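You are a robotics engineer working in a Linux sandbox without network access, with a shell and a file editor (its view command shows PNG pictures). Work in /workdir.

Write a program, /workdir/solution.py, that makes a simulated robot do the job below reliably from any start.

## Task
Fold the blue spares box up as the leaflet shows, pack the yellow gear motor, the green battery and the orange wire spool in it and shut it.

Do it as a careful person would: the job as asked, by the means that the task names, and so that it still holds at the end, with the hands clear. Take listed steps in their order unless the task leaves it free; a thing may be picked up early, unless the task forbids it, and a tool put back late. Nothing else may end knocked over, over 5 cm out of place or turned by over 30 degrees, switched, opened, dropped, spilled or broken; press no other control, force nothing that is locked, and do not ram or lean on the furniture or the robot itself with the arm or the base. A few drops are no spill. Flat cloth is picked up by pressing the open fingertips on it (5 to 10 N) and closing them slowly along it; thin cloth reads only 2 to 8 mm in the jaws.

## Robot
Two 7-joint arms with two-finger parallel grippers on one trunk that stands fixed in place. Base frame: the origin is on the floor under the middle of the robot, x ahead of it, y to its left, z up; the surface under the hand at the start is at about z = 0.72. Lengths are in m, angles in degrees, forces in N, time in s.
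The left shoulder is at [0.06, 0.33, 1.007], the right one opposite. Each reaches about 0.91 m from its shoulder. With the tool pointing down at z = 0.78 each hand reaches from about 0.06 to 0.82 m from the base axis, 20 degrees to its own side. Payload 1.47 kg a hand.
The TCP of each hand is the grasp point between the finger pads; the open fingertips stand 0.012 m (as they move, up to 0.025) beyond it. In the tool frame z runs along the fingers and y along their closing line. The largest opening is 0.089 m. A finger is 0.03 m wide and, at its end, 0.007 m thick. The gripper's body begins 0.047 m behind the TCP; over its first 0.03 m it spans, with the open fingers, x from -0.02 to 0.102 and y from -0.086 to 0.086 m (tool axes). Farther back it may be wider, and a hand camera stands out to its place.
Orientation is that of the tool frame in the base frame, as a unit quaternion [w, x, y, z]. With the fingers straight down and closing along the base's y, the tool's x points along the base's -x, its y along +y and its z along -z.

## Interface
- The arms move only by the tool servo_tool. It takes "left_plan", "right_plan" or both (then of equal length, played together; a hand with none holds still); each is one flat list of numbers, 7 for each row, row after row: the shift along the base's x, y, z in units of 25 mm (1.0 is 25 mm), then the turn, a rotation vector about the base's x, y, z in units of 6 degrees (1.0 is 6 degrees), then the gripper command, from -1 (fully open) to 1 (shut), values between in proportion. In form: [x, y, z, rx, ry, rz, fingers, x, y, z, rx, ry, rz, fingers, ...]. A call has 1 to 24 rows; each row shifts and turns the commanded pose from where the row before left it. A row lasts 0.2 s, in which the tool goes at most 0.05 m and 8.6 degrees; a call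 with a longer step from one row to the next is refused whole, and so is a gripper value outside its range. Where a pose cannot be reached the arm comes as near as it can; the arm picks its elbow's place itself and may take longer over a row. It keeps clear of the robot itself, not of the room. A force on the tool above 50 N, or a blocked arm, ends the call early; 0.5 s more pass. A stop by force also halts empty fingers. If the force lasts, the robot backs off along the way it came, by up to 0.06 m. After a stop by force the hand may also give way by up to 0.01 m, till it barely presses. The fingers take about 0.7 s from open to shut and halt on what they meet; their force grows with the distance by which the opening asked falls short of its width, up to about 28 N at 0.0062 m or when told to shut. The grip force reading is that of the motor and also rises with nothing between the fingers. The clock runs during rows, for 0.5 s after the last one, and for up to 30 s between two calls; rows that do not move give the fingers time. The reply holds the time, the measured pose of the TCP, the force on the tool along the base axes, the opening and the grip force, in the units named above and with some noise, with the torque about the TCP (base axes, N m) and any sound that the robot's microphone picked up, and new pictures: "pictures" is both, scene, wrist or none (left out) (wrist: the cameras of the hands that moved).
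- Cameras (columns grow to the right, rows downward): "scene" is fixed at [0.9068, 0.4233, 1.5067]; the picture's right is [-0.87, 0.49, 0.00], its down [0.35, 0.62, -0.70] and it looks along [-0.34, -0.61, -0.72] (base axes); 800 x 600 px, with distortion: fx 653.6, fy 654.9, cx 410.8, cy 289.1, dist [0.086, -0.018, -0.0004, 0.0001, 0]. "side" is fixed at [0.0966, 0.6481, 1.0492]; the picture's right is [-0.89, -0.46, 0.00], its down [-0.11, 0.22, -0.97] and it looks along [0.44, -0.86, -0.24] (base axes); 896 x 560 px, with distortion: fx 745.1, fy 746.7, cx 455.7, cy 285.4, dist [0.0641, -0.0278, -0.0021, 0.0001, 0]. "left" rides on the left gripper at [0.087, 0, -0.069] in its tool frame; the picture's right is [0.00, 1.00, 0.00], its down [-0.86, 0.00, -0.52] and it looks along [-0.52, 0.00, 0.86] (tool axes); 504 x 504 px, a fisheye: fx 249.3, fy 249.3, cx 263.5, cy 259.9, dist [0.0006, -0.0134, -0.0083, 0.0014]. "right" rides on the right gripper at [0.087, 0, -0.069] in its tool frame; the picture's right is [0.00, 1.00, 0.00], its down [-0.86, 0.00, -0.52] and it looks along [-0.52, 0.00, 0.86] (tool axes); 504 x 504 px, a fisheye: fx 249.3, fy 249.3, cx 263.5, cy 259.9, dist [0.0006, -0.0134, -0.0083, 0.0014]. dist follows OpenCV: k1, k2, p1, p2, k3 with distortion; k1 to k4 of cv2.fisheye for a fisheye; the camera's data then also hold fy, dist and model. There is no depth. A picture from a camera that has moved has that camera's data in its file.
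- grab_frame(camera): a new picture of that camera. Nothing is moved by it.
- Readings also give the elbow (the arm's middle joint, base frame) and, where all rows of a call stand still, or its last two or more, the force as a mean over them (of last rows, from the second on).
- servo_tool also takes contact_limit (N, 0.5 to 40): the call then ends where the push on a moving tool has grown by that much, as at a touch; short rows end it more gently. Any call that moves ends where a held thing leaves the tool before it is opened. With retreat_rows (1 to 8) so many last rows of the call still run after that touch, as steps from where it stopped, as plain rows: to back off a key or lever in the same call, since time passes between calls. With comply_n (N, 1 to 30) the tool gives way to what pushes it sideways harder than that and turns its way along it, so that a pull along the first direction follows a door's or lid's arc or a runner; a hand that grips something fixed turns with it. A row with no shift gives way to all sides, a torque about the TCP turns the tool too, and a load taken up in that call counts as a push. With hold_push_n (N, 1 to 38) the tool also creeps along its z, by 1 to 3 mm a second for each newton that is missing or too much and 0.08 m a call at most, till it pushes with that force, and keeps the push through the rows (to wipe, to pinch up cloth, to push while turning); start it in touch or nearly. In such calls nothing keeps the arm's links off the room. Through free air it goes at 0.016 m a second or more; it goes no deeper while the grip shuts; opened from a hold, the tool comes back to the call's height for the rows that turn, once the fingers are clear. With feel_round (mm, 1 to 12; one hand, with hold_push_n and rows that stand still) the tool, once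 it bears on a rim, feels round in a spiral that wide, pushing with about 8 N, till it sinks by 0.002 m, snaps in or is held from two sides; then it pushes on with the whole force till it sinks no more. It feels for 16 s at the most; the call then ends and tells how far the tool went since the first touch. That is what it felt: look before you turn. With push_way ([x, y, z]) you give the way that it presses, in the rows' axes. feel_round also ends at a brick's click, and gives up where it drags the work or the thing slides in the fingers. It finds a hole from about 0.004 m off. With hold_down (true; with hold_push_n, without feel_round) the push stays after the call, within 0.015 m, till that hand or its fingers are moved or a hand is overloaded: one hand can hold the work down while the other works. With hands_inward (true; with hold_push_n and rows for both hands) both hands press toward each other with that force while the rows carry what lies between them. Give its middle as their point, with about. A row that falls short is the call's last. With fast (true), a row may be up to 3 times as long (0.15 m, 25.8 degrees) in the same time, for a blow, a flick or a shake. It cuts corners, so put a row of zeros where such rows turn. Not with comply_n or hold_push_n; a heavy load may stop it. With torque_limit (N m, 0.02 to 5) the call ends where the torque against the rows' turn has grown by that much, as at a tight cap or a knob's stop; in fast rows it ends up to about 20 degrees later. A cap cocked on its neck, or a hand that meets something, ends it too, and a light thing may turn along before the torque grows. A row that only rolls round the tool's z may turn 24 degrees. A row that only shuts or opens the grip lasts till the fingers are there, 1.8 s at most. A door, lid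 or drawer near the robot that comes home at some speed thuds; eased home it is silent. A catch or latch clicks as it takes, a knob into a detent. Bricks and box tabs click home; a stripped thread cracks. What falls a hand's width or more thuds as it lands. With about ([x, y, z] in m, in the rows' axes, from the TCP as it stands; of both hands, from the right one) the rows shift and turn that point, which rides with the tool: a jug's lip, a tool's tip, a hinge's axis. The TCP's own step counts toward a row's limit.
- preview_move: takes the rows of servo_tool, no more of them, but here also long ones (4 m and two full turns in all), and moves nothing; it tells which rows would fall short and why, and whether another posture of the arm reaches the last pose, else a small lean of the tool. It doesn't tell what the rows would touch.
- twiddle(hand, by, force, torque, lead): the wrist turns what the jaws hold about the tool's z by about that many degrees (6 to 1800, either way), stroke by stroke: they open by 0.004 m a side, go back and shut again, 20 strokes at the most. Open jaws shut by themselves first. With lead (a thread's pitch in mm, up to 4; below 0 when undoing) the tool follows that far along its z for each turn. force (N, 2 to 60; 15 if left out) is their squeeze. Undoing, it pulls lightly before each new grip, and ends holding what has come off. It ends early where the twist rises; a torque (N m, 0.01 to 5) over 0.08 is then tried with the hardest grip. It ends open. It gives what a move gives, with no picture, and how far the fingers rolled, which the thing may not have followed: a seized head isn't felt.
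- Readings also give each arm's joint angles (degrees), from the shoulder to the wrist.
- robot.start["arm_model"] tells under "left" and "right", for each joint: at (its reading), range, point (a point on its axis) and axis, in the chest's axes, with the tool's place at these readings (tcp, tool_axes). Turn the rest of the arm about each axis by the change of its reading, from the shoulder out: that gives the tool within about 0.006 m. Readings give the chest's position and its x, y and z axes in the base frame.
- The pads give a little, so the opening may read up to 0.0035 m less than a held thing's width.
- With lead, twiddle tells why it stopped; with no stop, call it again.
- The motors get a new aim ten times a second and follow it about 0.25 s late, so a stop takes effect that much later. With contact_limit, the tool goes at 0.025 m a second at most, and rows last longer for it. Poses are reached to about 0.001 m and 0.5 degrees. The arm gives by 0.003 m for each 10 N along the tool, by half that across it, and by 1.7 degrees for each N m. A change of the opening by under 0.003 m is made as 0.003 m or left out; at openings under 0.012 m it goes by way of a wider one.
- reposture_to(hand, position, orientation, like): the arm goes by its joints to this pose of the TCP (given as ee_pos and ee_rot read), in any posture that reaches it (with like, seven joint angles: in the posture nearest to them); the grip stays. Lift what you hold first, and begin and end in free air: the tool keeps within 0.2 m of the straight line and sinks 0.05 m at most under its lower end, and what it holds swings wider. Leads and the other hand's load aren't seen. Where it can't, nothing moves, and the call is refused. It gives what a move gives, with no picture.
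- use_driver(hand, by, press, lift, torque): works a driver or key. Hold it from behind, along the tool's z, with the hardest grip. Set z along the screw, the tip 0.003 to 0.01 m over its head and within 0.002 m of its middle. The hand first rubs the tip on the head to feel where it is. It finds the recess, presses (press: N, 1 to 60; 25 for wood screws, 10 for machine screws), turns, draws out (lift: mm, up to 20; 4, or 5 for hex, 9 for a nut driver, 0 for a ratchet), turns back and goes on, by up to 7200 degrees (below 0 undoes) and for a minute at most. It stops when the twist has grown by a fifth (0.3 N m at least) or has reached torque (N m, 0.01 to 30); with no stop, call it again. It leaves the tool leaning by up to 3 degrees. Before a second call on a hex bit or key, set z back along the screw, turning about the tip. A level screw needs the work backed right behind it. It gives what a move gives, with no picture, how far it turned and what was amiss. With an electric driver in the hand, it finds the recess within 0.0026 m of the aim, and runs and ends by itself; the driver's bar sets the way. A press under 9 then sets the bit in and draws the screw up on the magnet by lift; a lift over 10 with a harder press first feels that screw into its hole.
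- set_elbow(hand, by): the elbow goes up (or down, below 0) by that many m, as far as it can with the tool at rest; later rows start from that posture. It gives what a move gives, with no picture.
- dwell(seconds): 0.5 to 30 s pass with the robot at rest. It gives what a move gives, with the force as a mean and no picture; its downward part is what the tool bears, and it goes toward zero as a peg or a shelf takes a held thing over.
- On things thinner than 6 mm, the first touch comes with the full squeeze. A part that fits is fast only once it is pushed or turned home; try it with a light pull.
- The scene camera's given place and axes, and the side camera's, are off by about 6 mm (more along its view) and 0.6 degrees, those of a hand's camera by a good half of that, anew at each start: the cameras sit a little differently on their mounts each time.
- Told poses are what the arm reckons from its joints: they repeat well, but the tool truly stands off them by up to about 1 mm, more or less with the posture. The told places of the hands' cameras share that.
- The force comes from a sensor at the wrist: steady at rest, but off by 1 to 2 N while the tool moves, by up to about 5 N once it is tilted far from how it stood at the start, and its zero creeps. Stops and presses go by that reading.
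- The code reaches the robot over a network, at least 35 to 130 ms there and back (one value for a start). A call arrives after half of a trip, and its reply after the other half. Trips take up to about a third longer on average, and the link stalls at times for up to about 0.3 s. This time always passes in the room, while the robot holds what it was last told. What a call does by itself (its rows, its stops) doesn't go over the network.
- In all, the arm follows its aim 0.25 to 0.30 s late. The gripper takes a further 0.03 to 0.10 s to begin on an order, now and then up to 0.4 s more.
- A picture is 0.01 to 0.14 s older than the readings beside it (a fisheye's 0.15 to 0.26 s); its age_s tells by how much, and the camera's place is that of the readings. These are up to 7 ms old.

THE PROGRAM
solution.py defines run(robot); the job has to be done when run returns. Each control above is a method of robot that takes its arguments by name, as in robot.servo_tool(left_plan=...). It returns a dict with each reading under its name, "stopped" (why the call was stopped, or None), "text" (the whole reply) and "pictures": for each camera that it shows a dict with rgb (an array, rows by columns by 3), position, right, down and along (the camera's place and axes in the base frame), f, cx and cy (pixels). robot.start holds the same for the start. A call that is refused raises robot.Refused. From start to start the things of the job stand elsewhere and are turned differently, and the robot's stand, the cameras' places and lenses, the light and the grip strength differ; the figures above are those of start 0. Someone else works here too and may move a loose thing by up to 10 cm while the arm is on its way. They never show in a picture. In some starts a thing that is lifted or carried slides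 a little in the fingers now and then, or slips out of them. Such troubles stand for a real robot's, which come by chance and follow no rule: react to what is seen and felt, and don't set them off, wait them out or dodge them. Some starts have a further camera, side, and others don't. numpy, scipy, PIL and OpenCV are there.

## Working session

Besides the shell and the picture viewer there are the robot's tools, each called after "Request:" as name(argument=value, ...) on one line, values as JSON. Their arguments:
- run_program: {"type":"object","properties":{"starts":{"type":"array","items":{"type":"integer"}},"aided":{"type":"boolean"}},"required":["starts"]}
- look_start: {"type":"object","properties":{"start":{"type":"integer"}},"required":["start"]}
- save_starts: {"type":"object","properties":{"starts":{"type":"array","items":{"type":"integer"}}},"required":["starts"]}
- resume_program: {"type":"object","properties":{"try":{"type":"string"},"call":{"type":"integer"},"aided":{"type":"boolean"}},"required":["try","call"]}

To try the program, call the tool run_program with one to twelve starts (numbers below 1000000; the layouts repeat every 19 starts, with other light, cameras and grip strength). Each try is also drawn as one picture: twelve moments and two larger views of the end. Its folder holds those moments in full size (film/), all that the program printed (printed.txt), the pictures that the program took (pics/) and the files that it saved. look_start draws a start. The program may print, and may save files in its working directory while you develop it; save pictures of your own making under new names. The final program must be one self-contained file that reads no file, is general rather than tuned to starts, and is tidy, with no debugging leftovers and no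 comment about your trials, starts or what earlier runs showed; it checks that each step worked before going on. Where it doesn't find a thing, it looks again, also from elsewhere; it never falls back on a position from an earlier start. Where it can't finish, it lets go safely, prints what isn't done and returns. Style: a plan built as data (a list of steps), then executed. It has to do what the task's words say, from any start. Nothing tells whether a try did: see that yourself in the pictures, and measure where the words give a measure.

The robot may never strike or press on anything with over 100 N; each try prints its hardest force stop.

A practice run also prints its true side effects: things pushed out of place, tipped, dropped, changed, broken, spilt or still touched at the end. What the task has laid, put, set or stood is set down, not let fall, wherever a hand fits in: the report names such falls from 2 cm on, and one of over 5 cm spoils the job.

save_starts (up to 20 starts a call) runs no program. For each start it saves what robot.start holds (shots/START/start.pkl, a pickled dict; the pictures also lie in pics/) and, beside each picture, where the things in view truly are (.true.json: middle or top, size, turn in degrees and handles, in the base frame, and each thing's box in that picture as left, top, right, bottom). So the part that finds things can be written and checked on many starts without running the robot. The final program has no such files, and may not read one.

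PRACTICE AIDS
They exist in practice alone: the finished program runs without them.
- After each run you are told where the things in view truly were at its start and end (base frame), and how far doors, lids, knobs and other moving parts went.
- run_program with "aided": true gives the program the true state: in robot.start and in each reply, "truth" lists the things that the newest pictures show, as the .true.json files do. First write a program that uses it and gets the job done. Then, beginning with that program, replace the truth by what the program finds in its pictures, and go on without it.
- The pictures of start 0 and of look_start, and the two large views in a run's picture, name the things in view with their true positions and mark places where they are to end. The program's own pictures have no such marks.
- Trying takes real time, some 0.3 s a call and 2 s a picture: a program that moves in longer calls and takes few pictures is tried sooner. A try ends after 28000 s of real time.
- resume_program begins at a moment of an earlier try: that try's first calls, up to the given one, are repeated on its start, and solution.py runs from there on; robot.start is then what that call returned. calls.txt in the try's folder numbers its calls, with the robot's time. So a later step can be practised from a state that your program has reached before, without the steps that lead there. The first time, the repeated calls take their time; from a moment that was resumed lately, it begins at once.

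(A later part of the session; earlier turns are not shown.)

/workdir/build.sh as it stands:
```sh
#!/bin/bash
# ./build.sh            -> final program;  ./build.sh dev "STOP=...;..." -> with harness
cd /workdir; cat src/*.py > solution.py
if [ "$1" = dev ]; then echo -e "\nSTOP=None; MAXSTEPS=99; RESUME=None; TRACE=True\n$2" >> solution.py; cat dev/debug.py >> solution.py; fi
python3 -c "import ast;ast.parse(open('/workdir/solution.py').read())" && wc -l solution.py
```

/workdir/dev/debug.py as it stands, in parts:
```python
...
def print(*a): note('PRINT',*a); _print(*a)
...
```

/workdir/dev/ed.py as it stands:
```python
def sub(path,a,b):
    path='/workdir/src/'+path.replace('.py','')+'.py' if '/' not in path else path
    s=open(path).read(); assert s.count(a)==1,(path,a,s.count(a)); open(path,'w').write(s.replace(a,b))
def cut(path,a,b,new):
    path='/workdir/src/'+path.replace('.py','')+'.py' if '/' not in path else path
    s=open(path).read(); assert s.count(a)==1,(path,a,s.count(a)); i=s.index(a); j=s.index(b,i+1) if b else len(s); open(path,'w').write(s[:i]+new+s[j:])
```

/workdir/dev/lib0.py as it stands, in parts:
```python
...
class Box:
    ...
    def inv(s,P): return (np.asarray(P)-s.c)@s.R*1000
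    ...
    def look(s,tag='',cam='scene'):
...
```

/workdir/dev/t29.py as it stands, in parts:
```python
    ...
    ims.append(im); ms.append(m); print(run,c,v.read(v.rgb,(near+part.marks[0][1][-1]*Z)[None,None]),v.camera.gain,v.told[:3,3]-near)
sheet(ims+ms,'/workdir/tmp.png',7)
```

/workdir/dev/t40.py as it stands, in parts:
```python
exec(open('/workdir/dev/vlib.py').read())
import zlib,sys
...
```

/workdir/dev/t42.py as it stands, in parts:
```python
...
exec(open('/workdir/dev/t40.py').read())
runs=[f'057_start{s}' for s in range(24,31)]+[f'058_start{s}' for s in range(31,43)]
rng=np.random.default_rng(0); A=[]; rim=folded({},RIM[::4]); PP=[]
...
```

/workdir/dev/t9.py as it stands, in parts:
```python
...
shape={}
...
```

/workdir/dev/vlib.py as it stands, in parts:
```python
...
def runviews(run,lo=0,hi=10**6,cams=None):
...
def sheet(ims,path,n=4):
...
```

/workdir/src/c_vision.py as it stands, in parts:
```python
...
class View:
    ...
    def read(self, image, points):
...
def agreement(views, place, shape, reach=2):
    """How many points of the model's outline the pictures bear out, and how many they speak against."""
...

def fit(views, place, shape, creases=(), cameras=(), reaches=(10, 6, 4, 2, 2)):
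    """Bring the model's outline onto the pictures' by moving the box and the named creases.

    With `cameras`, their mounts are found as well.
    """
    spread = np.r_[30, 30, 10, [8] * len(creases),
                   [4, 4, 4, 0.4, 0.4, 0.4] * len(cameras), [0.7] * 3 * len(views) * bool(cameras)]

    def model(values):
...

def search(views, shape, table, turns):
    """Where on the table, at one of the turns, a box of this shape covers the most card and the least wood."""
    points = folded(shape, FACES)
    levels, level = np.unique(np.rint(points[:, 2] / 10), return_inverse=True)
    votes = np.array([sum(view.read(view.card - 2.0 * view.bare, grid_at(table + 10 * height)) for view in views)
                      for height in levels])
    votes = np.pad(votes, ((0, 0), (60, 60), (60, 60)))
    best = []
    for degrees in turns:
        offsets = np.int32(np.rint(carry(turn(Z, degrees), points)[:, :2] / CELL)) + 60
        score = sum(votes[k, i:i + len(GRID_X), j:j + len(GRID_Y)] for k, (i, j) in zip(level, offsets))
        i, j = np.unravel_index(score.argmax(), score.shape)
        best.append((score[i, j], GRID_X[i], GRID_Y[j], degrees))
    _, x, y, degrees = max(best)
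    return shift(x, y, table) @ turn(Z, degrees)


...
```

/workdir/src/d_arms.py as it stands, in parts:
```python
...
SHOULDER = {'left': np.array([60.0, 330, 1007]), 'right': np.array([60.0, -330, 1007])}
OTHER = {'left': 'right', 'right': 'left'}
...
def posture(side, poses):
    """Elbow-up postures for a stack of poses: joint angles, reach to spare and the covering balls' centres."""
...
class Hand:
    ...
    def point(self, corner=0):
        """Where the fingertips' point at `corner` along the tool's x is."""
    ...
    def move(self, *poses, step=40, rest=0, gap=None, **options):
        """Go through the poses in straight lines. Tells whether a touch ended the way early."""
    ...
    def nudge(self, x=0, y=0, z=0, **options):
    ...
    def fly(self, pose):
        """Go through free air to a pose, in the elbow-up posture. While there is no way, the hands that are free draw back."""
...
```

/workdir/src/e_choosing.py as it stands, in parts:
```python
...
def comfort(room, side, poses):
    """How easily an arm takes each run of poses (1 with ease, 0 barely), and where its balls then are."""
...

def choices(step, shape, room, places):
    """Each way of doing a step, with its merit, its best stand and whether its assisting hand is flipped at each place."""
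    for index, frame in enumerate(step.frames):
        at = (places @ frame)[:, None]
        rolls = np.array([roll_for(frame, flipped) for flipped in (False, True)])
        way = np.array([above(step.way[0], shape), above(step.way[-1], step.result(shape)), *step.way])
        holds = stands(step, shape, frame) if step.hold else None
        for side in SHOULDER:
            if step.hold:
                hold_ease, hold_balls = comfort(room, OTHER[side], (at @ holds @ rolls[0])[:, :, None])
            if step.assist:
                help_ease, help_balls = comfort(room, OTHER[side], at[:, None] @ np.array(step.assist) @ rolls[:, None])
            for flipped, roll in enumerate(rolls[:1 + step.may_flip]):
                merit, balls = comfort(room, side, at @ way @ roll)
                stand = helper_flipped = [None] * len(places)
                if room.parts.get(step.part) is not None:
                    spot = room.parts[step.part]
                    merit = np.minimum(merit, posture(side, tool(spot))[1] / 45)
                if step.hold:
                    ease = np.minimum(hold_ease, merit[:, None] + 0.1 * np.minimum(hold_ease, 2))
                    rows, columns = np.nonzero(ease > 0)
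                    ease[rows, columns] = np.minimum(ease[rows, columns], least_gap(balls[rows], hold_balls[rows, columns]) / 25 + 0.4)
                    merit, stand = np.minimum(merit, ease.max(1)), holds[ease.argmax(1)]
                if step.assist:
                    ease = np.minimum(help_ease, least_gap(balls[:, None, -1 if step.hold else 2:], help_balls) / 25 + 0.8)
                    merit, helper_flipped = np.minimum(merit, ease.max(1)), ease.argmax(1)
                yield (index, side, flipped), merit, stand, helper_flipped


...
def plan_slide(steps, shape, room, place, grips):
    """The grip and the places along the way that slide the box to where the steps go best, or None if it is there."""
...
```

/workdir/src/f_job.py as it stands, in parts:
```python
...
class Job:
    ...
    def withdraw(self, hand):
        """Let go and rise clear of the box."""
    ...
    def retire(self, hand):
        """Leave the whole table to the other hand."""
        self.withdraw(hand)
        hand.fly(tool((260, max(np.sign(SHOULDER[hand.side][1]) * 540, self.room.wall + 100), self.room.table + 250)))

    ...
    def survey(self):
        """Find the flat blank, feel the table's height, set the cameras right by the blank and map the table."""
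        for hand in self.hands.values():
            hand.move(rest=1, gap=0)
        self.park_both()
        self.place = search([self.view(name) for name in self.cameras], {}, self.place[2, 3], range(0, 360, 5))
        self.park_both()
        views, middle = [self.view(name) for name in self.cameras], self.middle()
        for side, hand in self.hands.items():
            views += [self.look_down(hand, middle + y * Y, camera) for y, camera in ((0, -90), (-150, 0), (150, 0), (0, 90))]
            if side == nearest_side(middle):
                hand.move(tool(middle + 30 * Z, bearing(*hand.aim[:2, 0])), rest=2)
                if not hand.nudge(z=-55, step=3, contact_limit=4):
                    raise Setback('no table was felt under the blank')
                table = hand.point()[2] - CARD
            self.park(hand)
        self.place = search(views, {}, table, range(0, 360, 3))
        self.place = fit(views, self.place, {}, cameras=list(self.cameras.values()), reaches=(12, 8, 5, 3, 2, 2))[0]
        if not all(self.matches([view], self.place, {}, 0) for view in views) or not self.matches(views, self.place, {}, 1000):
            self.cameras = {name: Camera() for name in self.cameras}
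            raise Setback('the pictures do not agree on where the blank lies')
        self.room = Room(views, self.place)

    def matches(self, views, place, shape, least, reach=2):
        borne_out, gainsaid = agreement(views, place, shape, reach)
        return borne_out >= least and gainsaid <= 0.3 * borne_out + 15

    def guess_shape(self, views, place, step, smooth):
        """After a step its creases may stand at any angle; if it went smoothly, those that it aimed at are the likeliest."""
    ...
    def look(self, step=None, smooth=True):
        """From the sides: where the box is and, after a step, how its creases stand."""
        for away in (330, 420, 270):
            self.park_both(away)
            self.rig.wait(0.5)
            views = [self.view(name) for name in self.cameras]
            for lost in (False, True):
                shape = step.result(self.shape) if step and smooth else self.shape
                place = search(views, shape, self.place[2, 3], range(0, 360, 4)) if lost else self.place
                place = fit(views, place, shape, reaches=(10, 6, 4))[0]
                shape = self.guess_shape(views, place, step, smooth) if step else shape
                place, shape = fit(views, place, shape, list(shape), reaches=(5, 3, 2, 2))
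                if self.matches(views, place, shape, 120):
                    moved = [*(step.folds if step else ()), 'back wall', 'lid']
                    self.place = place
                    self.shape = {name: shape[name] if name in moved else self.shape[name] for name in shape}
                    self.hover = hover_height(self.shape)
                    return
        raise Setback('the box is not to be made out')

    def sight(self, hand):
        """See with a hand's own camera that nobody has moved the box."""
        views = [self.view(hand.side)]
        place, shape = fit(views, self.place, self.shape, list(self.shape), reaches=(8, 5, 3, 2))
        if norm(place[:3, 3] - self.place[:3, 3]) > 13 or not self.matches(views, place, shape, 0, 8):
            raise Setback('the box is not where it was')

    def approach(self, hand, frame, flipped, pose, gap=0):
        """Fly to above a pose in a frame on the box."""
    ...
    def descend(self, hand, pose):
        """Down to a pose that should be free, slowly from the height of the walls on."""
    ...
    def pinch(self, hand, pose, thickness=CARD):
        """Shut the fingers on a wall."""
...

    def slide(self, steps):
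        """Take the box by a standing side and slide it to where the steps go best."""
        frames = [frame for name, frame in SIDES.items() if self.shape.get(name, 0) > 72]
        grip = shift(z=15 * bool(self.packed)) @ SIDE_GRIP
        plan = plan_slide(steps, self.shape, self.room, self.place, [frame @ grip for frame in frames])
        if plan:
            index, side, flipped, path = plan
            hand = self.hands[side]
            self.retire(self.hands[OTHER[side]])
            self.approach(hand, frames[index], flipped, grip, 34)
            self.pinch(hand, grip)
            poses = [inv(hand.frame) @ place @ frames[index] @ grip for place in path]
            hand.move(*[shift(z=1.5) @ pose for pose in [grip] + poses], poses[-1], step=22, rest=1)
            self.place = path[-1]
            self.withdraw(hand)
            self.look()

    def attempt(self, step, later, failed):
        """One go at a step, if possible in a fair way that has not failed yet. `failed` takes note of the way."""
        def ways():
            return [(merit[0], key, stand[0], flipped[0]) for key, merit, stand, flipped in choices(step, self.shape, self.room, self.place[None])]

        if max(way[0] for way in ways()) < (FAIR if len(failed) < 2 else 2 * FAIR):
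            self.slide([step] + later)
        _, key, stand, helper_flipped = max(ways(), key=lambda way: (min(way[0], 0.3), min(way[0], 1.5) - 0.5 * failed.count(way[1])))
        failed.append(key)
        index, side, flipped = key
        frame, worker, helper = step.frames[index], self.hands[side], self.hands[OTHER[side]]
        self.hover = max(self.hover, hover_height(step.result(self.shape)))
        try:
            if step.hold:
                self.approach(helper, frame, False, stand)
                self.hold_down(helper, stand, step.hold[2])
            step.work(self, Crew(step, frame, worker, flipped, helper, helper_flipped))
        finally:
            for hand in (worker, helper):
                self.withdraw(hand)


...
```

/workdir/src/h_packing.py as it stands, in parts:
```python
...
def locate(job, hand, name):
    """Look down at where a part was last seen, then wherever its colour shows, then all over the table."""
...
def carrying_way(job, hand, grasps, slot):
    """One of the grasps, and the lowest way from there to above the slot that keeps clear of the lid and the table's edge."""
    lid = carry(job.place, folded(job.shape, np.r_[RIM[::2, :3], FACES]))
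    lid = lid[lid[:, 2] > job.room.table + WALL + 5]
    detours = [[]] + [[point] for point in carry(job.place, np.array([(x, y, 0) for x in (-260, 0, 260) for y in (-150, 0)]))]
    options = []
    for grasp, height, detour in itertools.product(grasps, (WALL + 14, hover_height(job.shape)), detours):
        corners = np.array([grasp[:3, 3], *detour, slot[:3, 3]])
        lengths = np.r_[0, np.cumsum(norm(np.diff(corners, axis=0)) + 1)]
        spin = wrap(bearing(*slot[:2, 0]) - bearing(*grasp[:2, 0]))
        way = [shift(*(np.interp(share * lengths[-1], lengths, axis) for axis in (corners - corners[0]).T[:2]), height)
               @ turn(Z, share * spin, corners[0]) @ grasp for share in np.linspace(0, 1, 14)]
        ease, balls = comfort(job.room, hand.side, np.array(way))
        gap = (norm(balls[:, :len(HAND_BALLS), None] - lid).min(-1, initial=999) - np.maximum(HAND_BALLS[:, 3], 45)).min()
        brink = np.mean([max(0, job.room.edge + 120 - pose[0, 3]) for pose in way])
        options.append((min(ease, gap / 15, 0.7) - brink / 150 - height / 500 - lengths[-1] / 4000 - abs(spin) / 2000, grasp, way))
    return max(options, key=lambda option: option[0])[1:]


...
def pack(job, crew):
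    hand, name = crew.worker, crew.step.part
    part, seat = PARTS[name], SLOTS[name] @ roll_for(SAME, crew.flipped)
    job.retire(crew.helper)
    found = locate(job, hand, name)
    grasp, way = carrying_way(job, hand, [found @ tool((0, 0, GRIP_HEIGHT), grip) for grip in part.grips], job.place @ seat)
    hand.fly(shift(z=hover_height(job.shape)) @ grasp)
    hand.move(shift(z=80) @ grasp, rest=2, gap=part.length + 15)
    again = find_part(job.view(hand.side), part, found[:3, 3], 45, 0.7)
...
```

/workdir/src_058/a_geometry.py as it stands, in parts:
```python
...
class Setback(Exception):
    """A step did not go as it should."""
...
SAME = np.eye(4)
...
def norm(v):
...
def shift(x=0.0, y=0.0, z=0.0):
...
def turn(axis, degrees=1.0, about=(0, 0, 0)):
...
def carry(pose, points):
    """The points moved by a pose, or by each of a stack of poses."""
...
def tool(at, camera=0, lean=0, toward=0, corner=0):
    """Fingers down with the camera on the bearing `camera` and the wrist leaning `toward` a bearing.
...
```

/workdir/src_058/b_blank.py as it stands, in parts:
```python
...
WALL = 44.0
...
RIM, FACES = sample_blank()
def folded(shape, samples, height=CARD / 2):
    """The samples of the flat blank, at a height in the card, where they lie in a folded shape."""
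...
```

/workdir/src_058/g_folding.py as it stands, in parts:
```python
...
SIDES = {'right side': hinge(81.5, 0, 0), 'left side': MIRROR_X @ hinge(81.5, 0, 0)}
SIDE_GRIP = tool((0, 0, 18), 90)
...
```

```bash
cd /workdir && python3 - <<'EOF'
exec(open('/workdir/dev/ed.py').read())
# lid clearance
sub('e_choosing','''def choices(step, shape, room, places):''','''def overhang(shape):
    """Points of the box that stand higher than its walls."""
    points = folded(shape, np.r_[RIM[::2, :3], FACES])
    return points[points[:, 2] > WALL + 5]


def headroom(shape, places, spot):
    """How freely a hand comes down on a spot of the table beside the lid (1 with ease, 0 barely)."""
    return (norm((carry(places, overhang(shape)) - spot)[..., :2]).min(-1, initial=999) - 65) / 40


def choices(step, shape, room, places):''')
sub('e_choosing','''                    merit = np.minimum(merit, posture(side, tool(spot))[1] / 45)
''','''                    merit = np.minimum(merit, np.minimum(posture(side, tool(spot))[1] / 45, headroom(shape, places, spot)))
''')
sub('h_packing','''    lid = carry(job.place, folded(job.shape, np.r_[RIM[::2, :3], FACES]))
    lid = lid[lid[:, 2] > job.room.table + WALL + 5]
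''','''    lid = carry(job.place, overhang(job.shape))
''')
sub('h_packing','''        ease, balls = comfort(job.room, hand.side, np.array(way))
''','''        ease, balls = comfort(job.room, hand.side, np.array([shift(z=up) @ grasp for up in (40, 90)] + way))
''')
sub('h_packing','''    found = locate(job, hand, name)
''','''    found = locate(job, hand, name)
    if headroom(job.shape, job.place, found[:3, 3]) < 0:
        raise Setback(f'the lid hangs over the {name}')
''')
# stricter matching
sub('f_job','''    def matches(self, views, place, shape, least, reach=2):
        borne_out, gainsaid = agreement(views, place, shape, reach)
        return borne_out >= least and gainsaid <= 0.3 * borne_out + 15

''','')
sub('c_vision','''def fit(views, place''','''def matches(views, place, shape, least, doubt=0.3, reach=2):
    borne_out, gainsaid = agreement(views, place, shape, reach)
    return borne_out >= least and gainsaid <= doubt * borne_out + 15


def fit(views, place''')
s=open('src/c_vision.py').read()
a=s.index('def fit(views'); b=s.index('def search(')
s=s[:a]+s[a:b].replace('matches','pairs')+s[b:]
open('src/c_vision.py','w').write(s)
sub('f_job','if not all(self.matches([view], self.place, {}, 0) for view in views) or not self.matches(views, self.place, {}, 1000):','if not all(matches([view], self.place, {}, 0) for view in views) or not matches(views, self.place, {}, 1000):')
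sub('f_job','for away in (330, 420, 270):','for away, doubt in ((330, 0.12), (420, 0.25), (270, 0.4)):')
sub('f_job','if self.matches(views, place, shape, 120):','if matches(views, place, shape, 120, doubt):')
sub('f_job','not self.matches(views, place, shape, 0, 8):','not matches(views, place, shape, 0, 0.18, 8):')
# flat slide
cut('f_job','    def slide(self, steps):','    def attempt(','''    def slide(self, steps):
        """Slide the box to where the steps go best: by a standing side or, with none, under the open fingertips."""
        sides = [frame for name, frame in SIDES.items() if self.shape.get(name, 0) > 72]
        frames, grip = (sides, shift(z=15 * bool(self.packed)) @ SIDE_GRIP) if sides else ([SAME, turn(Z, 90)], tool((0, 0, 6)))
        plan = plan_slide(steps, self.shape, self.room, self.place, [frame @ grip for frame in frames])
        if plan:
            index, side, flipped, path = plan
            hand = self.hands[side]
            self.retire(self.hands[OTHER[side]])
            self.approach(hand, frames[index], flipped, grip, 34 if sides else 60)
            if sides:
                self.pinch(hand, grip)
                lift = 1.5
            else:
                self.descend(hand, grip)
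                hand.nudge(z=-20, step=2, contact_limit=3)
                lift = hand.point()[2] - grip[2, 3] - 2
            poses = [inv(hand.frame) @ place @ frames[index] @ grip for place in path]
            hand.move(*[shift(z=lift) @ pose for pose in [grip] + poses], poses[-1] @ shift(z=-min(lift, 0)), step=22, rest=1)
            self.place = path[-1]
            self.withdraw(hand)
            self.look()

''')
EOF
grep -n 'tipz' dev/lib0.py | head -3; grep -A3 'def tipz' dev/lib0.py; grep -n "def matches" -A4 src/*.py
```

```text
12:def tipz(gap):
30:        p,R=s.pose(h); return p+R[:,2]*tipz(s.last[h+'_finger_gap'])
83:        return (s.P(*tip)-R@(np.array(off,float)/1000+[0,0,tipz(g)]),R,gcmd(g))
def tipz(gap):
    s=np.clip((gap/2+0.026-0.035)/0.055,-1,1); return 0.055*math.sqrt(1-s*s)-0.030
def gcmd(gap): return float(np.clip(1-2*gap/0.0888,-1,1))
class Bot:
src/c_vision.py:128:def matches(views, place, shape, least, doubt=0.3, reach=2):
src/c_vision.py-129-    borne_out, gainsaid = agreement(views, place, shape, reach)
src/c_vision.py-130-    return borne_out >= least and gainsaid <= doubt * borne_out + 15
src/c_vision.py-131-
src/c_vision.py-132-
```

```bash
cd /workdir && python3 - <<'EOF'
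exec(open('/workdir/dev/ed.py').read())
sub('f_job',"poses[-1] @ shift(z=-min(lift, 0)), step=22","poses[-1], step=22")
EOF
./build.sh dev "MAXSTEPS=1; FAIR=0.95" && python3 dev/smoke.py 0
```

```text
1623 solution.py
ok 2049 calls, 28 kinds of trouble
```

Request:
run_program(starts=[41,26,32], aided=true)

```text
start 41: the program ran to its end; ended at 167 s after 106 calls; force stops 0; side effects: none; picture: runs/059_start41/film.png
truly, at the start (base frame, m): blue spares box middle [0.444, 0.013, 0.721], turned -54.0 degrees; yellow gear motor middle [0.548, -0.174, 0.735], turned -103.0 degrees; blue spares box inside top [0.445, 0.014, 0.723], turned -54.0 degrees; green battery middle [0.526, -0.257, 0.733], turned 167.0 degrees; orange wire spool middle [0.506, -0.341, 0.738], turned 167.0 degrees; blue spares box right back ear middle [0.57, -0.021, 0.721], turned to 0.0 degrees (shut 90.0, open 0.0); blue spares box back wall middle [0.51, 0.062, 0.721], turned to -0.0 degrees (shut 90.0, open 0.0); blue spares box right lid wing middle [0.629, 0.034, 0.721], turned to 0.0 degrees (shut 90.0, open 0.0); blue spares box lid middle [0.572, 0.107, 0.721], turned to -0.0 degrees (shut 90.0, open 0.0); blue spares box right side middle [0.504, -0.069, 0.721], turned to 0.0 degrees (shut 90.0, open 0.0); blue spares box lid flap middle [0.631, 0.15, 0.721], turned to 0.0 degrees (shut 90.0, open 0.0); blue spares box left lid wing middle [0.52, 0.183, 0.721], turned to 0.0 degrees (shut 90.0, open 0.0); blue spares box left back ear middle [0.449, 0.143, 0.721], turned to 0.0 degrees (shut 90.0, open 0.0); blue spares box left side middle [0.383, 0.096, 0.721], turned to 0.0 degrees (shut 90.0, open 0.0); blue spares box right front ear middle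 [0.436, -0.119, 0.721], turned to -0.0 degrees (shut 90.0, open 0.0); blue spares box front wall middle [0.377, -0.035, 0.721], turned to -0.0 degrees (shut 90.0, open 0.0)
truly, at the end (base frame, m): blue spares box middle [0.463, 0.037, 0.721], turned -47.0 degrees; yellow gear motor middle [0.548, -0.174, 0.735], turned -103.0 degrees; blue spares box inside top [0.464, 0.038, 0.723], turned -47.0 degrees; green battery middle [0.526, -0.257, 0.733], turned 167.0 degrees; orange wire spool middle [0.506, -0.341, 0.738], turned 167.0 degrees; picking tray middle [0.526, -0.259, 0.724], turned 167.0 degrees; blue spares box right front ear middle [0.471, -0.094, 0.722], turned to -0.0 degrees (shut 90.0, open 0.0); blue spares box left lid wing middle [0.519, 0.215, 0.722], turned to 0.1 degrees (shut 90.0, open 0.0); blue spares box inner wall middle [0.368, -0.051, 0.722], turned to -0.0 degrees (shut 90.0, open 0.0); blue spares box left back ear middle [0.461, 0.158, 0.742], turned to -18.0 degrees (shut 90.0, open 0.0); blue spares box wall top middle [0.385, -0.035, 0.722], turned to -0.0 degrees (shut 90.0, open 0.0); blue spares box front wall middle [0.402, -0.019, 0.722], turned to 0.1 degrees (shut 90.0, open 0.0); blue spares box right side middle [0.532, -0.038, 0.722], turned to 0.4 degrees (shut 90.0, open 0.0); blue spares box left side middle [0.407, 0.098, 0.742], turned to 87.8 degrees (shut 90.0, open 0.0); blue spares box lid flap middle [0.632, 0.195, 0.722], turned to -0.0 degrees (shut 90.0, open 0.0); blue spares box lid middle [0.579, 0.146, 0.722], turned to -0.1 degrees (shut 90.0, open 0.0)
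truly, parts that move: blue spares box right back ear turns from 90 (shut) to 0 (open) degrees: 0 at the start, 0 to 0.4 on the way, 0.4 at the end; blue spares box back wall turns from 90 (shut) to 0 (open) degrees: -0 at the start, -0 to 0.2 on the way, 0 at the end; blue spares box right lid wing turns from 90 (shut) to 0 (open) degrees: 0 at the start, 0 to 0.1 on the way, 0.1 at the end; blue spares box lid turns from 90 (shut) to 0 (open) degrees: -0 at the start, -0.1 to -0 on the way, -0.1 at the end; blue spares box right side turns from 90 (shut) to 0 (open) degrees: 0 at the start, 0 to 0.4 on the way, 0.4 at the end; blue spares box lid flap turns from 90 (shut) to 0 (open) degrees: 0 at the start, 0 to 0 on the way, -0 at the end; blue spares box left lid wing turns from 90 (shut) to 0 (open) degrees: 0 at the start, 0 to 0.1 on the way, 0.1 at the end; blue spares box left back ear turns from 90 (shut) to 0 (open) degrees: 0 at the start, -38 to 0.3 on the way, -18 at the end

start 26: the program ran to its end; ended at 136 s after 91 calls; force stops 0; side effects: none; picture: runs/059_start26/film.png
truly, at the start (base frame, m): blue spares box middle [0.462, 0.052, 0.721], turned 26.0 degrees; yellow gear motor middle [0.567, -0.24, 0.735], turned 160.0 degrees; blue spares box inside top [0.461, 0.054, 0.723], turned 26.0 degrees; green battery middle [0.487, -0.209, 0.733], turned 70.0 degrees; orange wire spool middle [0.405, -0.18, 0.738], turned 70.0 degrees; picking tray middle [0.485, -0.209, 0.724], turned 70.0 degrees; blue spares box left back ear middle [0.335, 0.082, 0.721], turned to 0.0 degrees (shut 90.0, open 0.0); blue spares box back wall middle [0.426, 0.127, 0.721], turned to -0.0 degrees (shut 90.0, open 0.0); blue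 spares box left side middle [0.37, 0.008, 0.721], turned to 0.0 degrees (shut 90.0, open 0.0); blue spares box inner wall middle [0.518, -0.064, 0.721], turned to 0.0 degrees (shut 90.0, open 0.0); blue spares box left lid wing middle [0.309, 0.158, 0.721], turned to 0.0 degrees (shut 90.0, open 0.0); blue spares box lid middle [0.393, 0.196, 0.721], turned to -0.0 degrees (shut 90.0, open 0.0); blue spares box wall top middle [0.508, -0.043, 0.721], turned to -0.0 degrees (shut 90.0, open 0.0); blue spares box left front ear middle [0.406, -0.067, 0.721], turned to -0.0 degrees (shut 90.0, open 0.0); blue spares box front wall middle [0.497, -0.022, 0.721], turned to -0.0 degrees (shut 90.0, open 0.0); blue spares box right back ear middle [0.518, 0.17, 0.721], turned to 0.0 degrees (shut 90.0, open 0.0)
truly, at the end (base frame, m): blue spares box middle [0.461, 0.053, 0.721], turned 26.0 degrees; yellow gear motor middle [0.567, -0.24, 0.735], turned 160.0 degrees; blue spares box inside top [0.46, 0.054, 0.723], turned 26.0 degrees; green battery middle [0.487, -0.209, 0.733], turned 70.0 degrees; orange wire spool middle [0.405, -0.18, 0.738], turned 70.0 degrees; picking tray middle [0.485, -0.209, 0.724], turned 70.0 degrees; blue spares box left front ear middle [0.406, -0.067, 0.722], turned to 0.0 degrees (shut 90.0, open 0.0); blue spares box lid flap middle [0.36, 0.261, 0.722], turned to -0.0 degrees (shut 90.0, open 0.0); blue spares box right lid wing middle [0.473, 0.238, 0.722], turned to -0.0 degrees (shut 90.0, open 0.0); blue spares box inner wall middle [0.518, -0.064, 0.722], turned to -0.0 degrees (shut 90.0, open 0.0); blue spares box wall top middle [0.507, -0.043, 0.722], turned to -0.0 degrees (shut 90.0, open 0.0); blue spares box front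 wall middle [0.497, -0.021, 0.722], turned to 0.0 degrees (shut 90.0, open 0.0); blue spares box lid middle [0.391, 0.196, 0.722], turned to -0.1 degrees (shut 90.0, open 0.0); blue spares box left side middle [0.369, 0.008, 0.722], turned to 0.1 degrees (shut 90.0, open 0.0); blue spares box right back ear middle [0.51, 0.164, 0.742], turned to -30.1 degrees (shut 90.0, open 0.0); blue spares box right front ear middle [0.581, 0.021, 0.742], turned to -30.0 degrees (shut 90.0, open 0.0)
truly, parts that move: blue spares box left back ear turns from 90 (shut) to 0 (open) degrees: 0 at the start, 0 to 0.1 on the way, 0.1 at the end; blue spares box back wall turns from 90 (shut) to 0 (open) degrees: -0 at the start, -0 to 0.2 on the way, 0.1 at the end; blue spares box left side turns from 90 (shut) to 0 (open) degrees: 0 at the start, 0 to 0.1 on the way, 0.1 at the end; blue spares box inner wall turns from 90 (shut) to 0 (open) degrees: 0 at the start, 0 to 0 on the way, -0 at the end; blue spares box left lid wing turns from 90 (shut) to 0 (open) degrees: 0 at the start, 0 to 0 on the way, 0 at the end; blue spares box lid turns from 90 (shut) to 0 (open) degrees: -0 at the start, -0.1 to -0 on the way, -0.1 at the end; blue spares box wall top turns from 90 (shut) to 0 (open) degrees: -0 at the start, -0 to -0 on the way, -0 at the end; blue spares box left front ear turns from 90 (shut) to 0 (open) degrees: -0 at the start, -0 to -0 on the way, 0 at the end

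start 32: the program ran to its end; ended at 197 s after 131 calls; force stops 3, the hardest at 50 N; side effects: none; picture: runs/059_start32/film.png
truly, at the start (base frame, m): blue spares box middle [0.499, 0.235, 0.721], turned -60.0 degrees; yellow gear motor middle [0.489, -0.038, 0.735], turned -111.0 degrees; blue spares box inside top [0.501, 0.236, 0.723], turned -60.0 degrees; green battery middle [0.457, -0.118, 0.733], turned 159.0 degrees; orange wire spool middle [0.426, -0.199, 0.738], turned 159.0 degrees; picking tray middle [0.456, -0.12, 0.724], turned 159.0 degrees; blue spares box front wall middle [0.428, 0.194, 0.721], turned to -0.0 degrees (shut 90.0, open 0.0); blue spares box wall top middle [0.408, 0.182, 0.721], turned to -0.0 degrees (shut 90.0, open 0.0); blue spares box inner wall middle [0.387, 0.17, 0.721], turned to 0.0 degrees (shut 90.0, open 0.0); blue spares box left front ear middle [0.375, 0.281, 0.721], turned to -0.0 degrees (shut 90.0, open 0.0); blue spares box left side middle [0.448, 0.324, 0.721], turned to 0.0 degrees (shut 90.0, open 0.0); blue spares box right front ear middle [0.478, 0.105, 0.721], turned to -0.0 degrees (shut 90.0, open 0.0); blue spares box right side middle [0.551, 0.147, 0.721], turned to 0.0 degrees (shut 90.0, open 0.0); blue spares box back wall middle [0.57, 0.277, 0.721], turned to -0.0 degrees (shut 90.0, open 0.0); blue spares box left back ear middle [0.518, 0.365, 0.721], turned to 0.0 degrees (shut 90.0, open 0.0); blue spares box right back ear middle [0.621, 0.189, 0.721], turned to 0.0 degrees (shut 90.0, open 0.0)
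truly, at the end (base frame, m): blue spares box middle [0.501, 0.225, 0.721], turned -61.0 degrees; yellow gear motor middle [0.489, -0.038, 0.735], turned -111.0 degrees; blue spares box inside top [0.502, 0.226, 0.723], turned -61.0 degrees; green battery middle [0.457, -0.118, 0.733], turned 159.0 degrees; orange wire spool middle [0.426, -0.199, 0.738], turned 159.0 degrees; picking tray middle [0.456, -0.12, 0.724], turned 159.0 degrees; blue spares box right front ear middle [0.476, 0.096, 0.722], turned to 0.0 degrees (shut 90.0, open 0.0); blue spares box left back ear middle [0.526, 0.344, 0.742], turned to -25.6 degrees (shut 90.0, open 0.0); blue spares box inner wall middle [0.387, 0.163, 0.722], turned to 0.0 degrees (shut 90.0, open 0.0); blue spares box right side middle [0.55, 0.136, 0.722], turned to 0.1 degrees (shut 90.0, open 0.0); blue spares box wall top middle [0.408, 0.174, 0.722], turned to 0.0 degrees (shut 90.0, open 0.0); blue spares box left lid wing middle [0.599, 0.383, 0.722], turned to 0.0 degrees (shut 90.0, open 0.0); blue spares box left side middle [0.462, 0.297, 0.742], turned to 89.7 degrees (shut 90.0, open 0.0); blue spares box front wall middle [0.429, 0.186, 0.722], turned to 0.1 degrees (shut 90.0, open 0.0); blue spares box left front ear middle [0.385, 0.268, 0.742], turned to -25.6 degrees (shut 90.0, open 0.0); blue spares box right back ear middle [0.621, 0.175, 0.722], turned to 0.1 degrees (shut 90.0, open 0.0)
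truly, parts that move: blue spares box front wall turns from 90 (shut) to 0 (open) degrees: -0 at the start, -0 to 0.1 on the way, 0.1 at the end; blue spares box wall top turns from 90 (shut) to 0 (open) degrees: -0 at the start, -0 to -0 on the way, 0 at the end; blue spares box inner wall turns from 90 (shut) to 0 (open) degrees: 0 at the start, 0 to 0 on the way, 0 at the end; blue spares box left front ear turns from 90 (shut) to 0 (open) degrees: -0 at the start, -51.7 to -0 on the way, -25.6 at the end; blue spares box left side turns from 90 (shut) to 0 (open) degrees: 0 at the start, 0 to 152.4 on the way, 89.7 at the end; blue spares box right front ear turns from 90 (shut) to 0 (open) degrees: -0 at the start, -0 to -0 on the way, 0 at the end; blue spares box right side turns from 90 (shut) to 0 (open) degrees: 0 at the start, 0 to 0.1 on the way, 0.1 at the end; blue spares box back wall turns from 90 (shut) to 0 (open) degrees: -0 at the start, -0 to 0.2 on the way, 0 at the end
fold the left side: the right arm was stopped: stopped (right hand): the force on the tool passed its limit at 50 N (the readings are from after the stop); the commanded pose is now the measured one
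fold the left side: the right arm was stopped: stopped (right hand): the force on the tool passed its limit at 50 N (the readings are from after the stop); the commanded pose is now the measured one
```

```bash
cd /workdir && for s in 41 26 32; do cut -c1-240 runs/059_start$s/log.txt; done; sed -n 8,22p runs/059_start41/trace.txt; echo; awk '$1>=42 && $1<=100' runs/059_start32/trace.txt | head -48
```

```text
  41    54 survey [444.4  13.2 719.9 -53.7] err[-0.1  0.6 -0.1  0.2] [2531   15] edge 295.0 wall -640.0
  41    54 STEP fold the left side
  41    54   slide ((0, 'left', 0), 8, array([484.4,  93.2, 719.9,   6.3]), array([1. , 0.6, 0.9, 0.8, 0.9, 0.3, 1. , 1. , 0.5, 1. , 0.7, 0.9, 0.3, 0.6, 1. , 1. , 1. , 1. , 0.5])) 4.5s
  45    66   over left [251   0] [ 39  13   0 119   0  46 -13]
  56    83   look [461.7  39.2 719.9 -47.1] err[-0.   1.2 -0.1  0. ] [638   6] 
  59    86   over right [208   0] [ 27  28   0 100  32  63 -33]
  66    97   crew left  mirror merit [0.] [ 0.5  0.  -0.9]  hold F [-0.1 -0.2 28.9]
 106   167   look [463.6  37.4 719.9 -46.9] err[ 0.5  0.7 -0.1  0. ] [651  11] LS 85/88 LFE -15/-18? LBE -18/-18
 106   167 STEP fold the right side
 106   167 END real 293
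  39    51 survey [461.3  52.5 720.   25.7] err[-0.5  0.5  0.  -0.1] [2667    0] edge 295.0 wall -595.0
  39    51 STEP fold the right side
  42    57   over right [183   0] [ 52  15   1 121 -45  43  17]
  49    68   crew left   merit [1.] [ 0.4 -0.4 -0.9]  hold F [-0.8 -0.8 29.9]
  91   136   look [460.8  52.6 720.   25.8] err[-0.3  0.1  0.  -0.1] [759   3] RS 91/91? RFE -29/-30 RBE -31/-30
  91   136 STEP fold the left side
  91   136 END real 245
  41    52 survey [497.7 235.7 720.1 -59.5] err[-1.1 -0.9  0.1  0.2] [2640    1] edge 295.0 wall -640.0
  41    52 STEP fold the left side
  41    52   slide ((0, 'left', 0), 12, array([ 497.7,  235.7,  720.1, -149.5]), array([ 1. ,  0.4,  0.3,  1. ,  1. ,  0.9,  1. ,  1. ,  0.5,  0.5,  0.8, -1. ,  0.9,  0.9,  0.5,  0.8,  0.7,  0.8,  0.9])) 2.8s
  42    58    !! stopped (right hand): the arm was blocked (forearm on something outside); the commanded pose is now the measured one
  45    62    !! stopped (right hand): the arm was blocked (forearm on something outside); the commanded pose is now the measured one
  48    66    !! stopped (right hand): the force on the tool passed its limit at 50 N (the readings are from after the stop); the commanded pose is now the m
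  54    70   look [497.9 235.5 720.1 -59.4] err[-0.8 -0.9  0.1  0.3] [767   1] LS -3/0 LFE -0/-0 LBE -1/0
  54    70 PRINT fold the left side: the right arm was stopped: stopped (right hand): the force on the tool passed its limit at 50 N (the readings are from after the stop); the commanded pose is now the measured one
  54    70   slide ((0, 'left', 0), 12, array([ 497.9,  235.5,  720.1, -149.4]), array([ 1. ,  0.4,  0.3,  1. ,  1. ,  0.9,  1. ,  1. ,  0.5,  0.5,  0.8, -1. ,  0.9,  0.9,  0.5,  0.8,  0.7,  0.8,  0.9])) 2.8s
  55    75    !! stopped (right hand): the force on the tool passed its limit at 50 N (the readings are from after the stop); the commanded pose is now the m
  58    80    !! stopped (right hand): the arm was blocked (forearm on something outside); the commanded pose is now the measured one
  61    84    !! stopped (right hand): the force on the tool passed its limit at 50 N (the readings are from after the stop); the commanded pose is now the m
  67    89   look [497.9 235.4 720.1 -59.4] err[-0.7 -0.9  0.1  0.3] [766   1] LS -3/0 LFE -0/-0 LBE -1/0
  67    89 PRINT fold the left side: the right arm was stopped: stopped (right hand): the force on the tool passed its limit at 50 N (the readings are from after the stop); the commanded pose is now the measured one
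  67    89   slide ((0, 'right', 1), 8, array([ 497.9,  195.4,  720.1, -119.4]), array([ 1. , -0. ,  1. ,  0.8,  0.7,  0.9,  1. ,  1. ,  0.1, -1. ,  1. ,  0.2,  0.6,  0. , -1. ,  1. ,  1. ,  0.9, -1. ])) 3.1s
  71    99   over right [264   0] [ 51  65   2  34  -2  80 -67]
  82   114   look [497.9 225.9 720.1 -61.5] err[-0.6 -1.3  0.1  0.4] [733   1] LS -3/0 LFE -0/0 LBE -1/0
  85   118   over right [201   0] [39 47  1 71 33 58 -4]
  92   130   crew left  mirror merit [0.6] [ 0.5 -0.  -0.9]  hold F [ 0.1 -0.6 28.7]
 131   196   look [499.6 225.  720.1 -61.1] err[-0.4 -1.4  0.1  0.4] [769   0] LS 91/90 LFE -25/-26 LBE -25/-26
 131   196 STEP fold the right side
 131   196 END real 335
26 32.0 l 19 c-[473.5  16.5 723. ] c+[490.9  40.9 722.8] F[0.1 0.1 0.6] g0.0 STOP
27 33.6 l 5 c-[472.8  17.5 830.2] c+[490.2  41.9 830. ] F[ 0.2 -0.3 -0.5] g0.0 
30 40.6 r 1 c-[415.1 106.3 935.1] c+[434.7  83.6 934.9] F[ 0.2 -0.   0.1] g0.0 
33 44.2 r 1 c-[ 389.8 -166.4  935.1] c+[ 416.7 -153.2  935.1] F[0.1 0.3 0.2] g0.0 
36 48.3 r 1 c-[415.9 100.6 934.7] c+[435.1 123.6 934.7] F[ 0.2 -0.1  0.2] g0.0 
39 51.9 r 1 c-[547.7 -49.2 934.6] c+[528.4 -26.2 934.6] F[0.1 0.2 0.3] g0.0 
44 66.2 l 2 c-[-15.   -0.3 109.9] c+[ 15.   -0.2 109.9] F[0.1 0.1 0.1] g60.4 
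46 67.4 l 3 c-[-14.3  -0.2  56.7] c+[15.7 -0.4 56.7] F[-0.2 -0.   0.1] g60.4 
47 70.0 l 10 c-[-14.6   0.1   6.8] c+[15.4 -0.1  6.8] F[ 0.1 -0.   0.3] g60.4 
48 71.7 l 10 c-[-14.3   0.5  -0.5] c+[15.7  0.3 -0.5] F[-0.4 -0.   0.5] g60.4 STOP
49 74.9 l 13 c-[-48.6  66.1   5.8] c+[-33.6  92.1   5.8] F[ 0.1 -0.1 -0.1] g60.4 
50 76.5 l 5 c-[469.6  92.1 830.1] c+[499.4  95.4 830.1] F[-0.2 -0.1  0.2] g60.4 
58 86.4 r 2 c-[-108.7  -15.6  110.1] c+[-108.6   14.4  110.1] F[-0.   0.4 -0.1] g0.0 
60 87.7 r 3 c-[-107.3  -15.3   55.9] c+[-107.4   14.7   55.9] F[-0.4 -0.   0.6] g0.0 
61 90.1 r 9 c-[-107.7  -15.3   11.9] c+[-107.8   14.7   11.9] F[ 0.1 -0.1  0.6] g0.0 

43 59.3 l 3 c-[367.3 520.7 979.6] c+[397.3 520.7 979.6] F[ 0.7 -0.8  0.2] g0.0 
44 60.5 r 3 c-[ 310.7 -380.3  976.9] c+[ 340.5 -378.8  979.6] F[ 0.2  0.1 -0.2] g0.0 
46 63.6 l 3 c-[330.4 460.1 981.1] c+[360.4 460.1 981.1] F[ 0.8 -0.2 -0.1] g0.0 
47 64.8 r 3 c-[ 264.7 -370.5  978.6] c+[ 294.6 -368.9  980.3] F[ 0.2 -0.3 -0.3] g0.0 
56 76.5 l 3 c-[367.3 519.9 980.2] c+[397.3 519.9 980.3] F[ 0.9 -0.4  0.1] g0.0 
57 77.8 r 3 c-[ 318.9 -376.1  978.9] c+[ 348.7 -375.6  982.1] F[0.4 0.  0. ] g0.0 
59 81.0 l 3 c-[329.6 460.9 980.1] c+[359.6 460.9 980.1] F[ 1.2 -0.1 -0.1] g0.0 
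60 82.3 r 3 c-[ 266.1 -367.3  979. ] c+[ 296.  -366.4  981.2] F[ 0.2 -0.3  0.1] g0.0 
70 98.8 r 2 c-[-15.   -0.2 110.2] c+[ 15.   -0.2 110.2] F[ 0.2  0.  -0. ] g59.6 
72 100.1 r 3 c-[-15.5   0.3  57.3] c+[14.5  0.2 57.3] F[-0.  -0.   0.2] g59.6 
73 102.7 r 10 c-[-15.3   0.3   7. ] c+[14.7  0.2  7. ] F[-0.1  0.1  0. ] g59.6 
74 104.6 r 10 c-[-15.3   0.6  -0.3] c+[14.7  0.6 -0.3] F[ 0.4 -0.4  0.9] g59.6 STOP
75 107.6 r 12 c-[27.  -8.   5.2] c+[ 42.2 -33.8   5.2] F[-0.   0.3 -0.1] g59.6 
76 109.2 r 5 c-[490.5 181.8 831.6] c+[505.1 208.1 831.6] F[ 0.1 -0.2  0.3] g59.6 
84 118.5 r 2 c-[-107.8  -15.2  110. ] c+[-107.8   14.8  109.9] F[-0.3 -0.2 -0.2] g0.0 
86 119.7 r 3 c-[-108.4  -14.8   56.7] c+[-108.1   15.2   56.7] F[-0.2  0.2  0.3] g0.0 
87 122.1 r 9 c-[-108.4  -14.8   12.1] c+[-108.2   15.2   12.1] F[-0.1 -0.2 -0.2] g0.0 
88 123.9 r 7 c-[-108.4  -14.8    5.1] c+[-108.3   15.2    5.1] F[0.2 0.5 1.1] g0.0 STOP
89 125.3 r 4 c-[-107.9  -13.6    3.9] c+[-107.7   16.4    4.1] F[-1.4 -3.2  9. ] g0.0 
90 126.7 r 4 c-[-107.9  -13.6    3.4] c+[-107.6   16.4    3.8] F[-2.7 -5.  20.2] g0.0 
91 128.1 r 4 c-[-108.2  -13.5    3.2] c+[-107.9   16.5    3.7] F[-1.8 -4.9 27.7] g0.0 
92 129.5 r 4 c-[-108.2  -13.5    3.1] c+[-107.9   16.4    3.8] F[ 0.1 -0.6 28.7] g0.0 
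94 134.3 l 2 c-[ 47.3   0.3 110.3] c+[ 77.3   0.2 111. ] F[-0.1 -0.2  0.2] g0.0 
95 135.5 l 3 c-[49.3 -0.5 56.1] c+[79.3 -0.5 57.1] F[-0.2  0.1 -0. ] g0.0 
96 138.1 l 10 c-[49.  -0.8  5.4] c+[79.  -0.8  6.4] F[-0.1 -0.1 -0. ] g0.0 
97 139.1 l 2 c-[48.9 -0.7  5.7] c+[78.9 -0.7  6.7] F[ 0.  -0.1 -0. ] g0.0 
98 140.7 l 6 c-[48.7 -0.7  0. ] c+[78.7 -0.7  1. ] F[-0.2 -0.  -0. ] g0.0 STOP
99 142.0 l 4 c-[43.7  0.3  0.3] c+[73.7  0.3  1. ] F[ 0.1  0.3 -0.2] g0.0 
100 143.4 l 4 c-[41.   1.2 -0.3] c+[71.   1.2  0.4] F[2.1 0.9 1.7] g0.0 
```

```bash
cd /workdir
python3 - <<'EOF'
exec(open('/workdir/dev/ed.py').read())
cut('f_job','''            if sides:
                self.pinch(hand, grip)''','            self.place = path[-1]','''            poses = [inv(hand.frame) @ place @ frames[index] @ grip for place in path]
            if sides:
                self.pinch(hand, grip)
                hand.move(*[shift(z=1.5) @ pose for pose in [grip] + poses], poses[-1], step=22, rest=1)
            else:
                self.descend(hand, grip)
                hand.nudge(z=-20, step=2, contact_limit=3)
                down = shift(z=hand.point()[2] - grip[2, 3])
                hand.move(*[down @ pose for pose in 6 * [grip] + poses], step=14, rest=1, hold_push_n=9)
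''')
sub('f_job',"hand.fly(tool((260, max(np.sign(SHOULDER[hand.side][1]) * 540, self.room.wall + 100), self.room.table + 250)))","hand.fly(tool((230, {'left': 560, 'right': -360}[hand.side], self.room.table + 250)))")
EOF
python3 - <<'EOF'
exec(open('/workdir/dev/vlib.py').read())
ims=[]
for d in [f'057_start{s}' for s in range(24,31)]+[f'058_start{s}' for s in range(31,43)]:
    V,cams=runviews(d,1,41); V=[v for v in V if v.name=='right']
    g=np.stack(np.broadcast_arrays(np.arange(950,100,-2.5)[:,None],np.arange(0,-800,-2.5),720.),-1)
    v=V[1]; im=np.uint8(np.clip(v.read(v.rgb,g),0,255)).copy()
    for y in (-400,-500,-600,-700): cv2.line(im,(int(-y/2.5),0),(int(-y/2.5),12),(255,0,0),1)
    cv2.putText(im,d[-2:]+' L%d'%(int(d[-2:])%19),(5,30),0,0.6,(255,0,0),2); ims.append(im)
sheet(ims,'/workdir/tmp.png',5)
print(posture('right',tool((230,-360,970)))[:2],posture('left',tool((230,560,970)))[:2], posture('right',tool((230,-360,970)))[2].min(0))
EOF
```

```text
(array([-10.01, -66.47,   0.  , 157.86,   0.  ,  88.61, -10.01]), np.float64(395.45726146221125)) (array([-53.53, -38.22,   0.  , 145.61,  -0.  ,  72.61, -53.53]), np.float64(334.2582559863279)) [-183.93 -387.    986.  ]
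```

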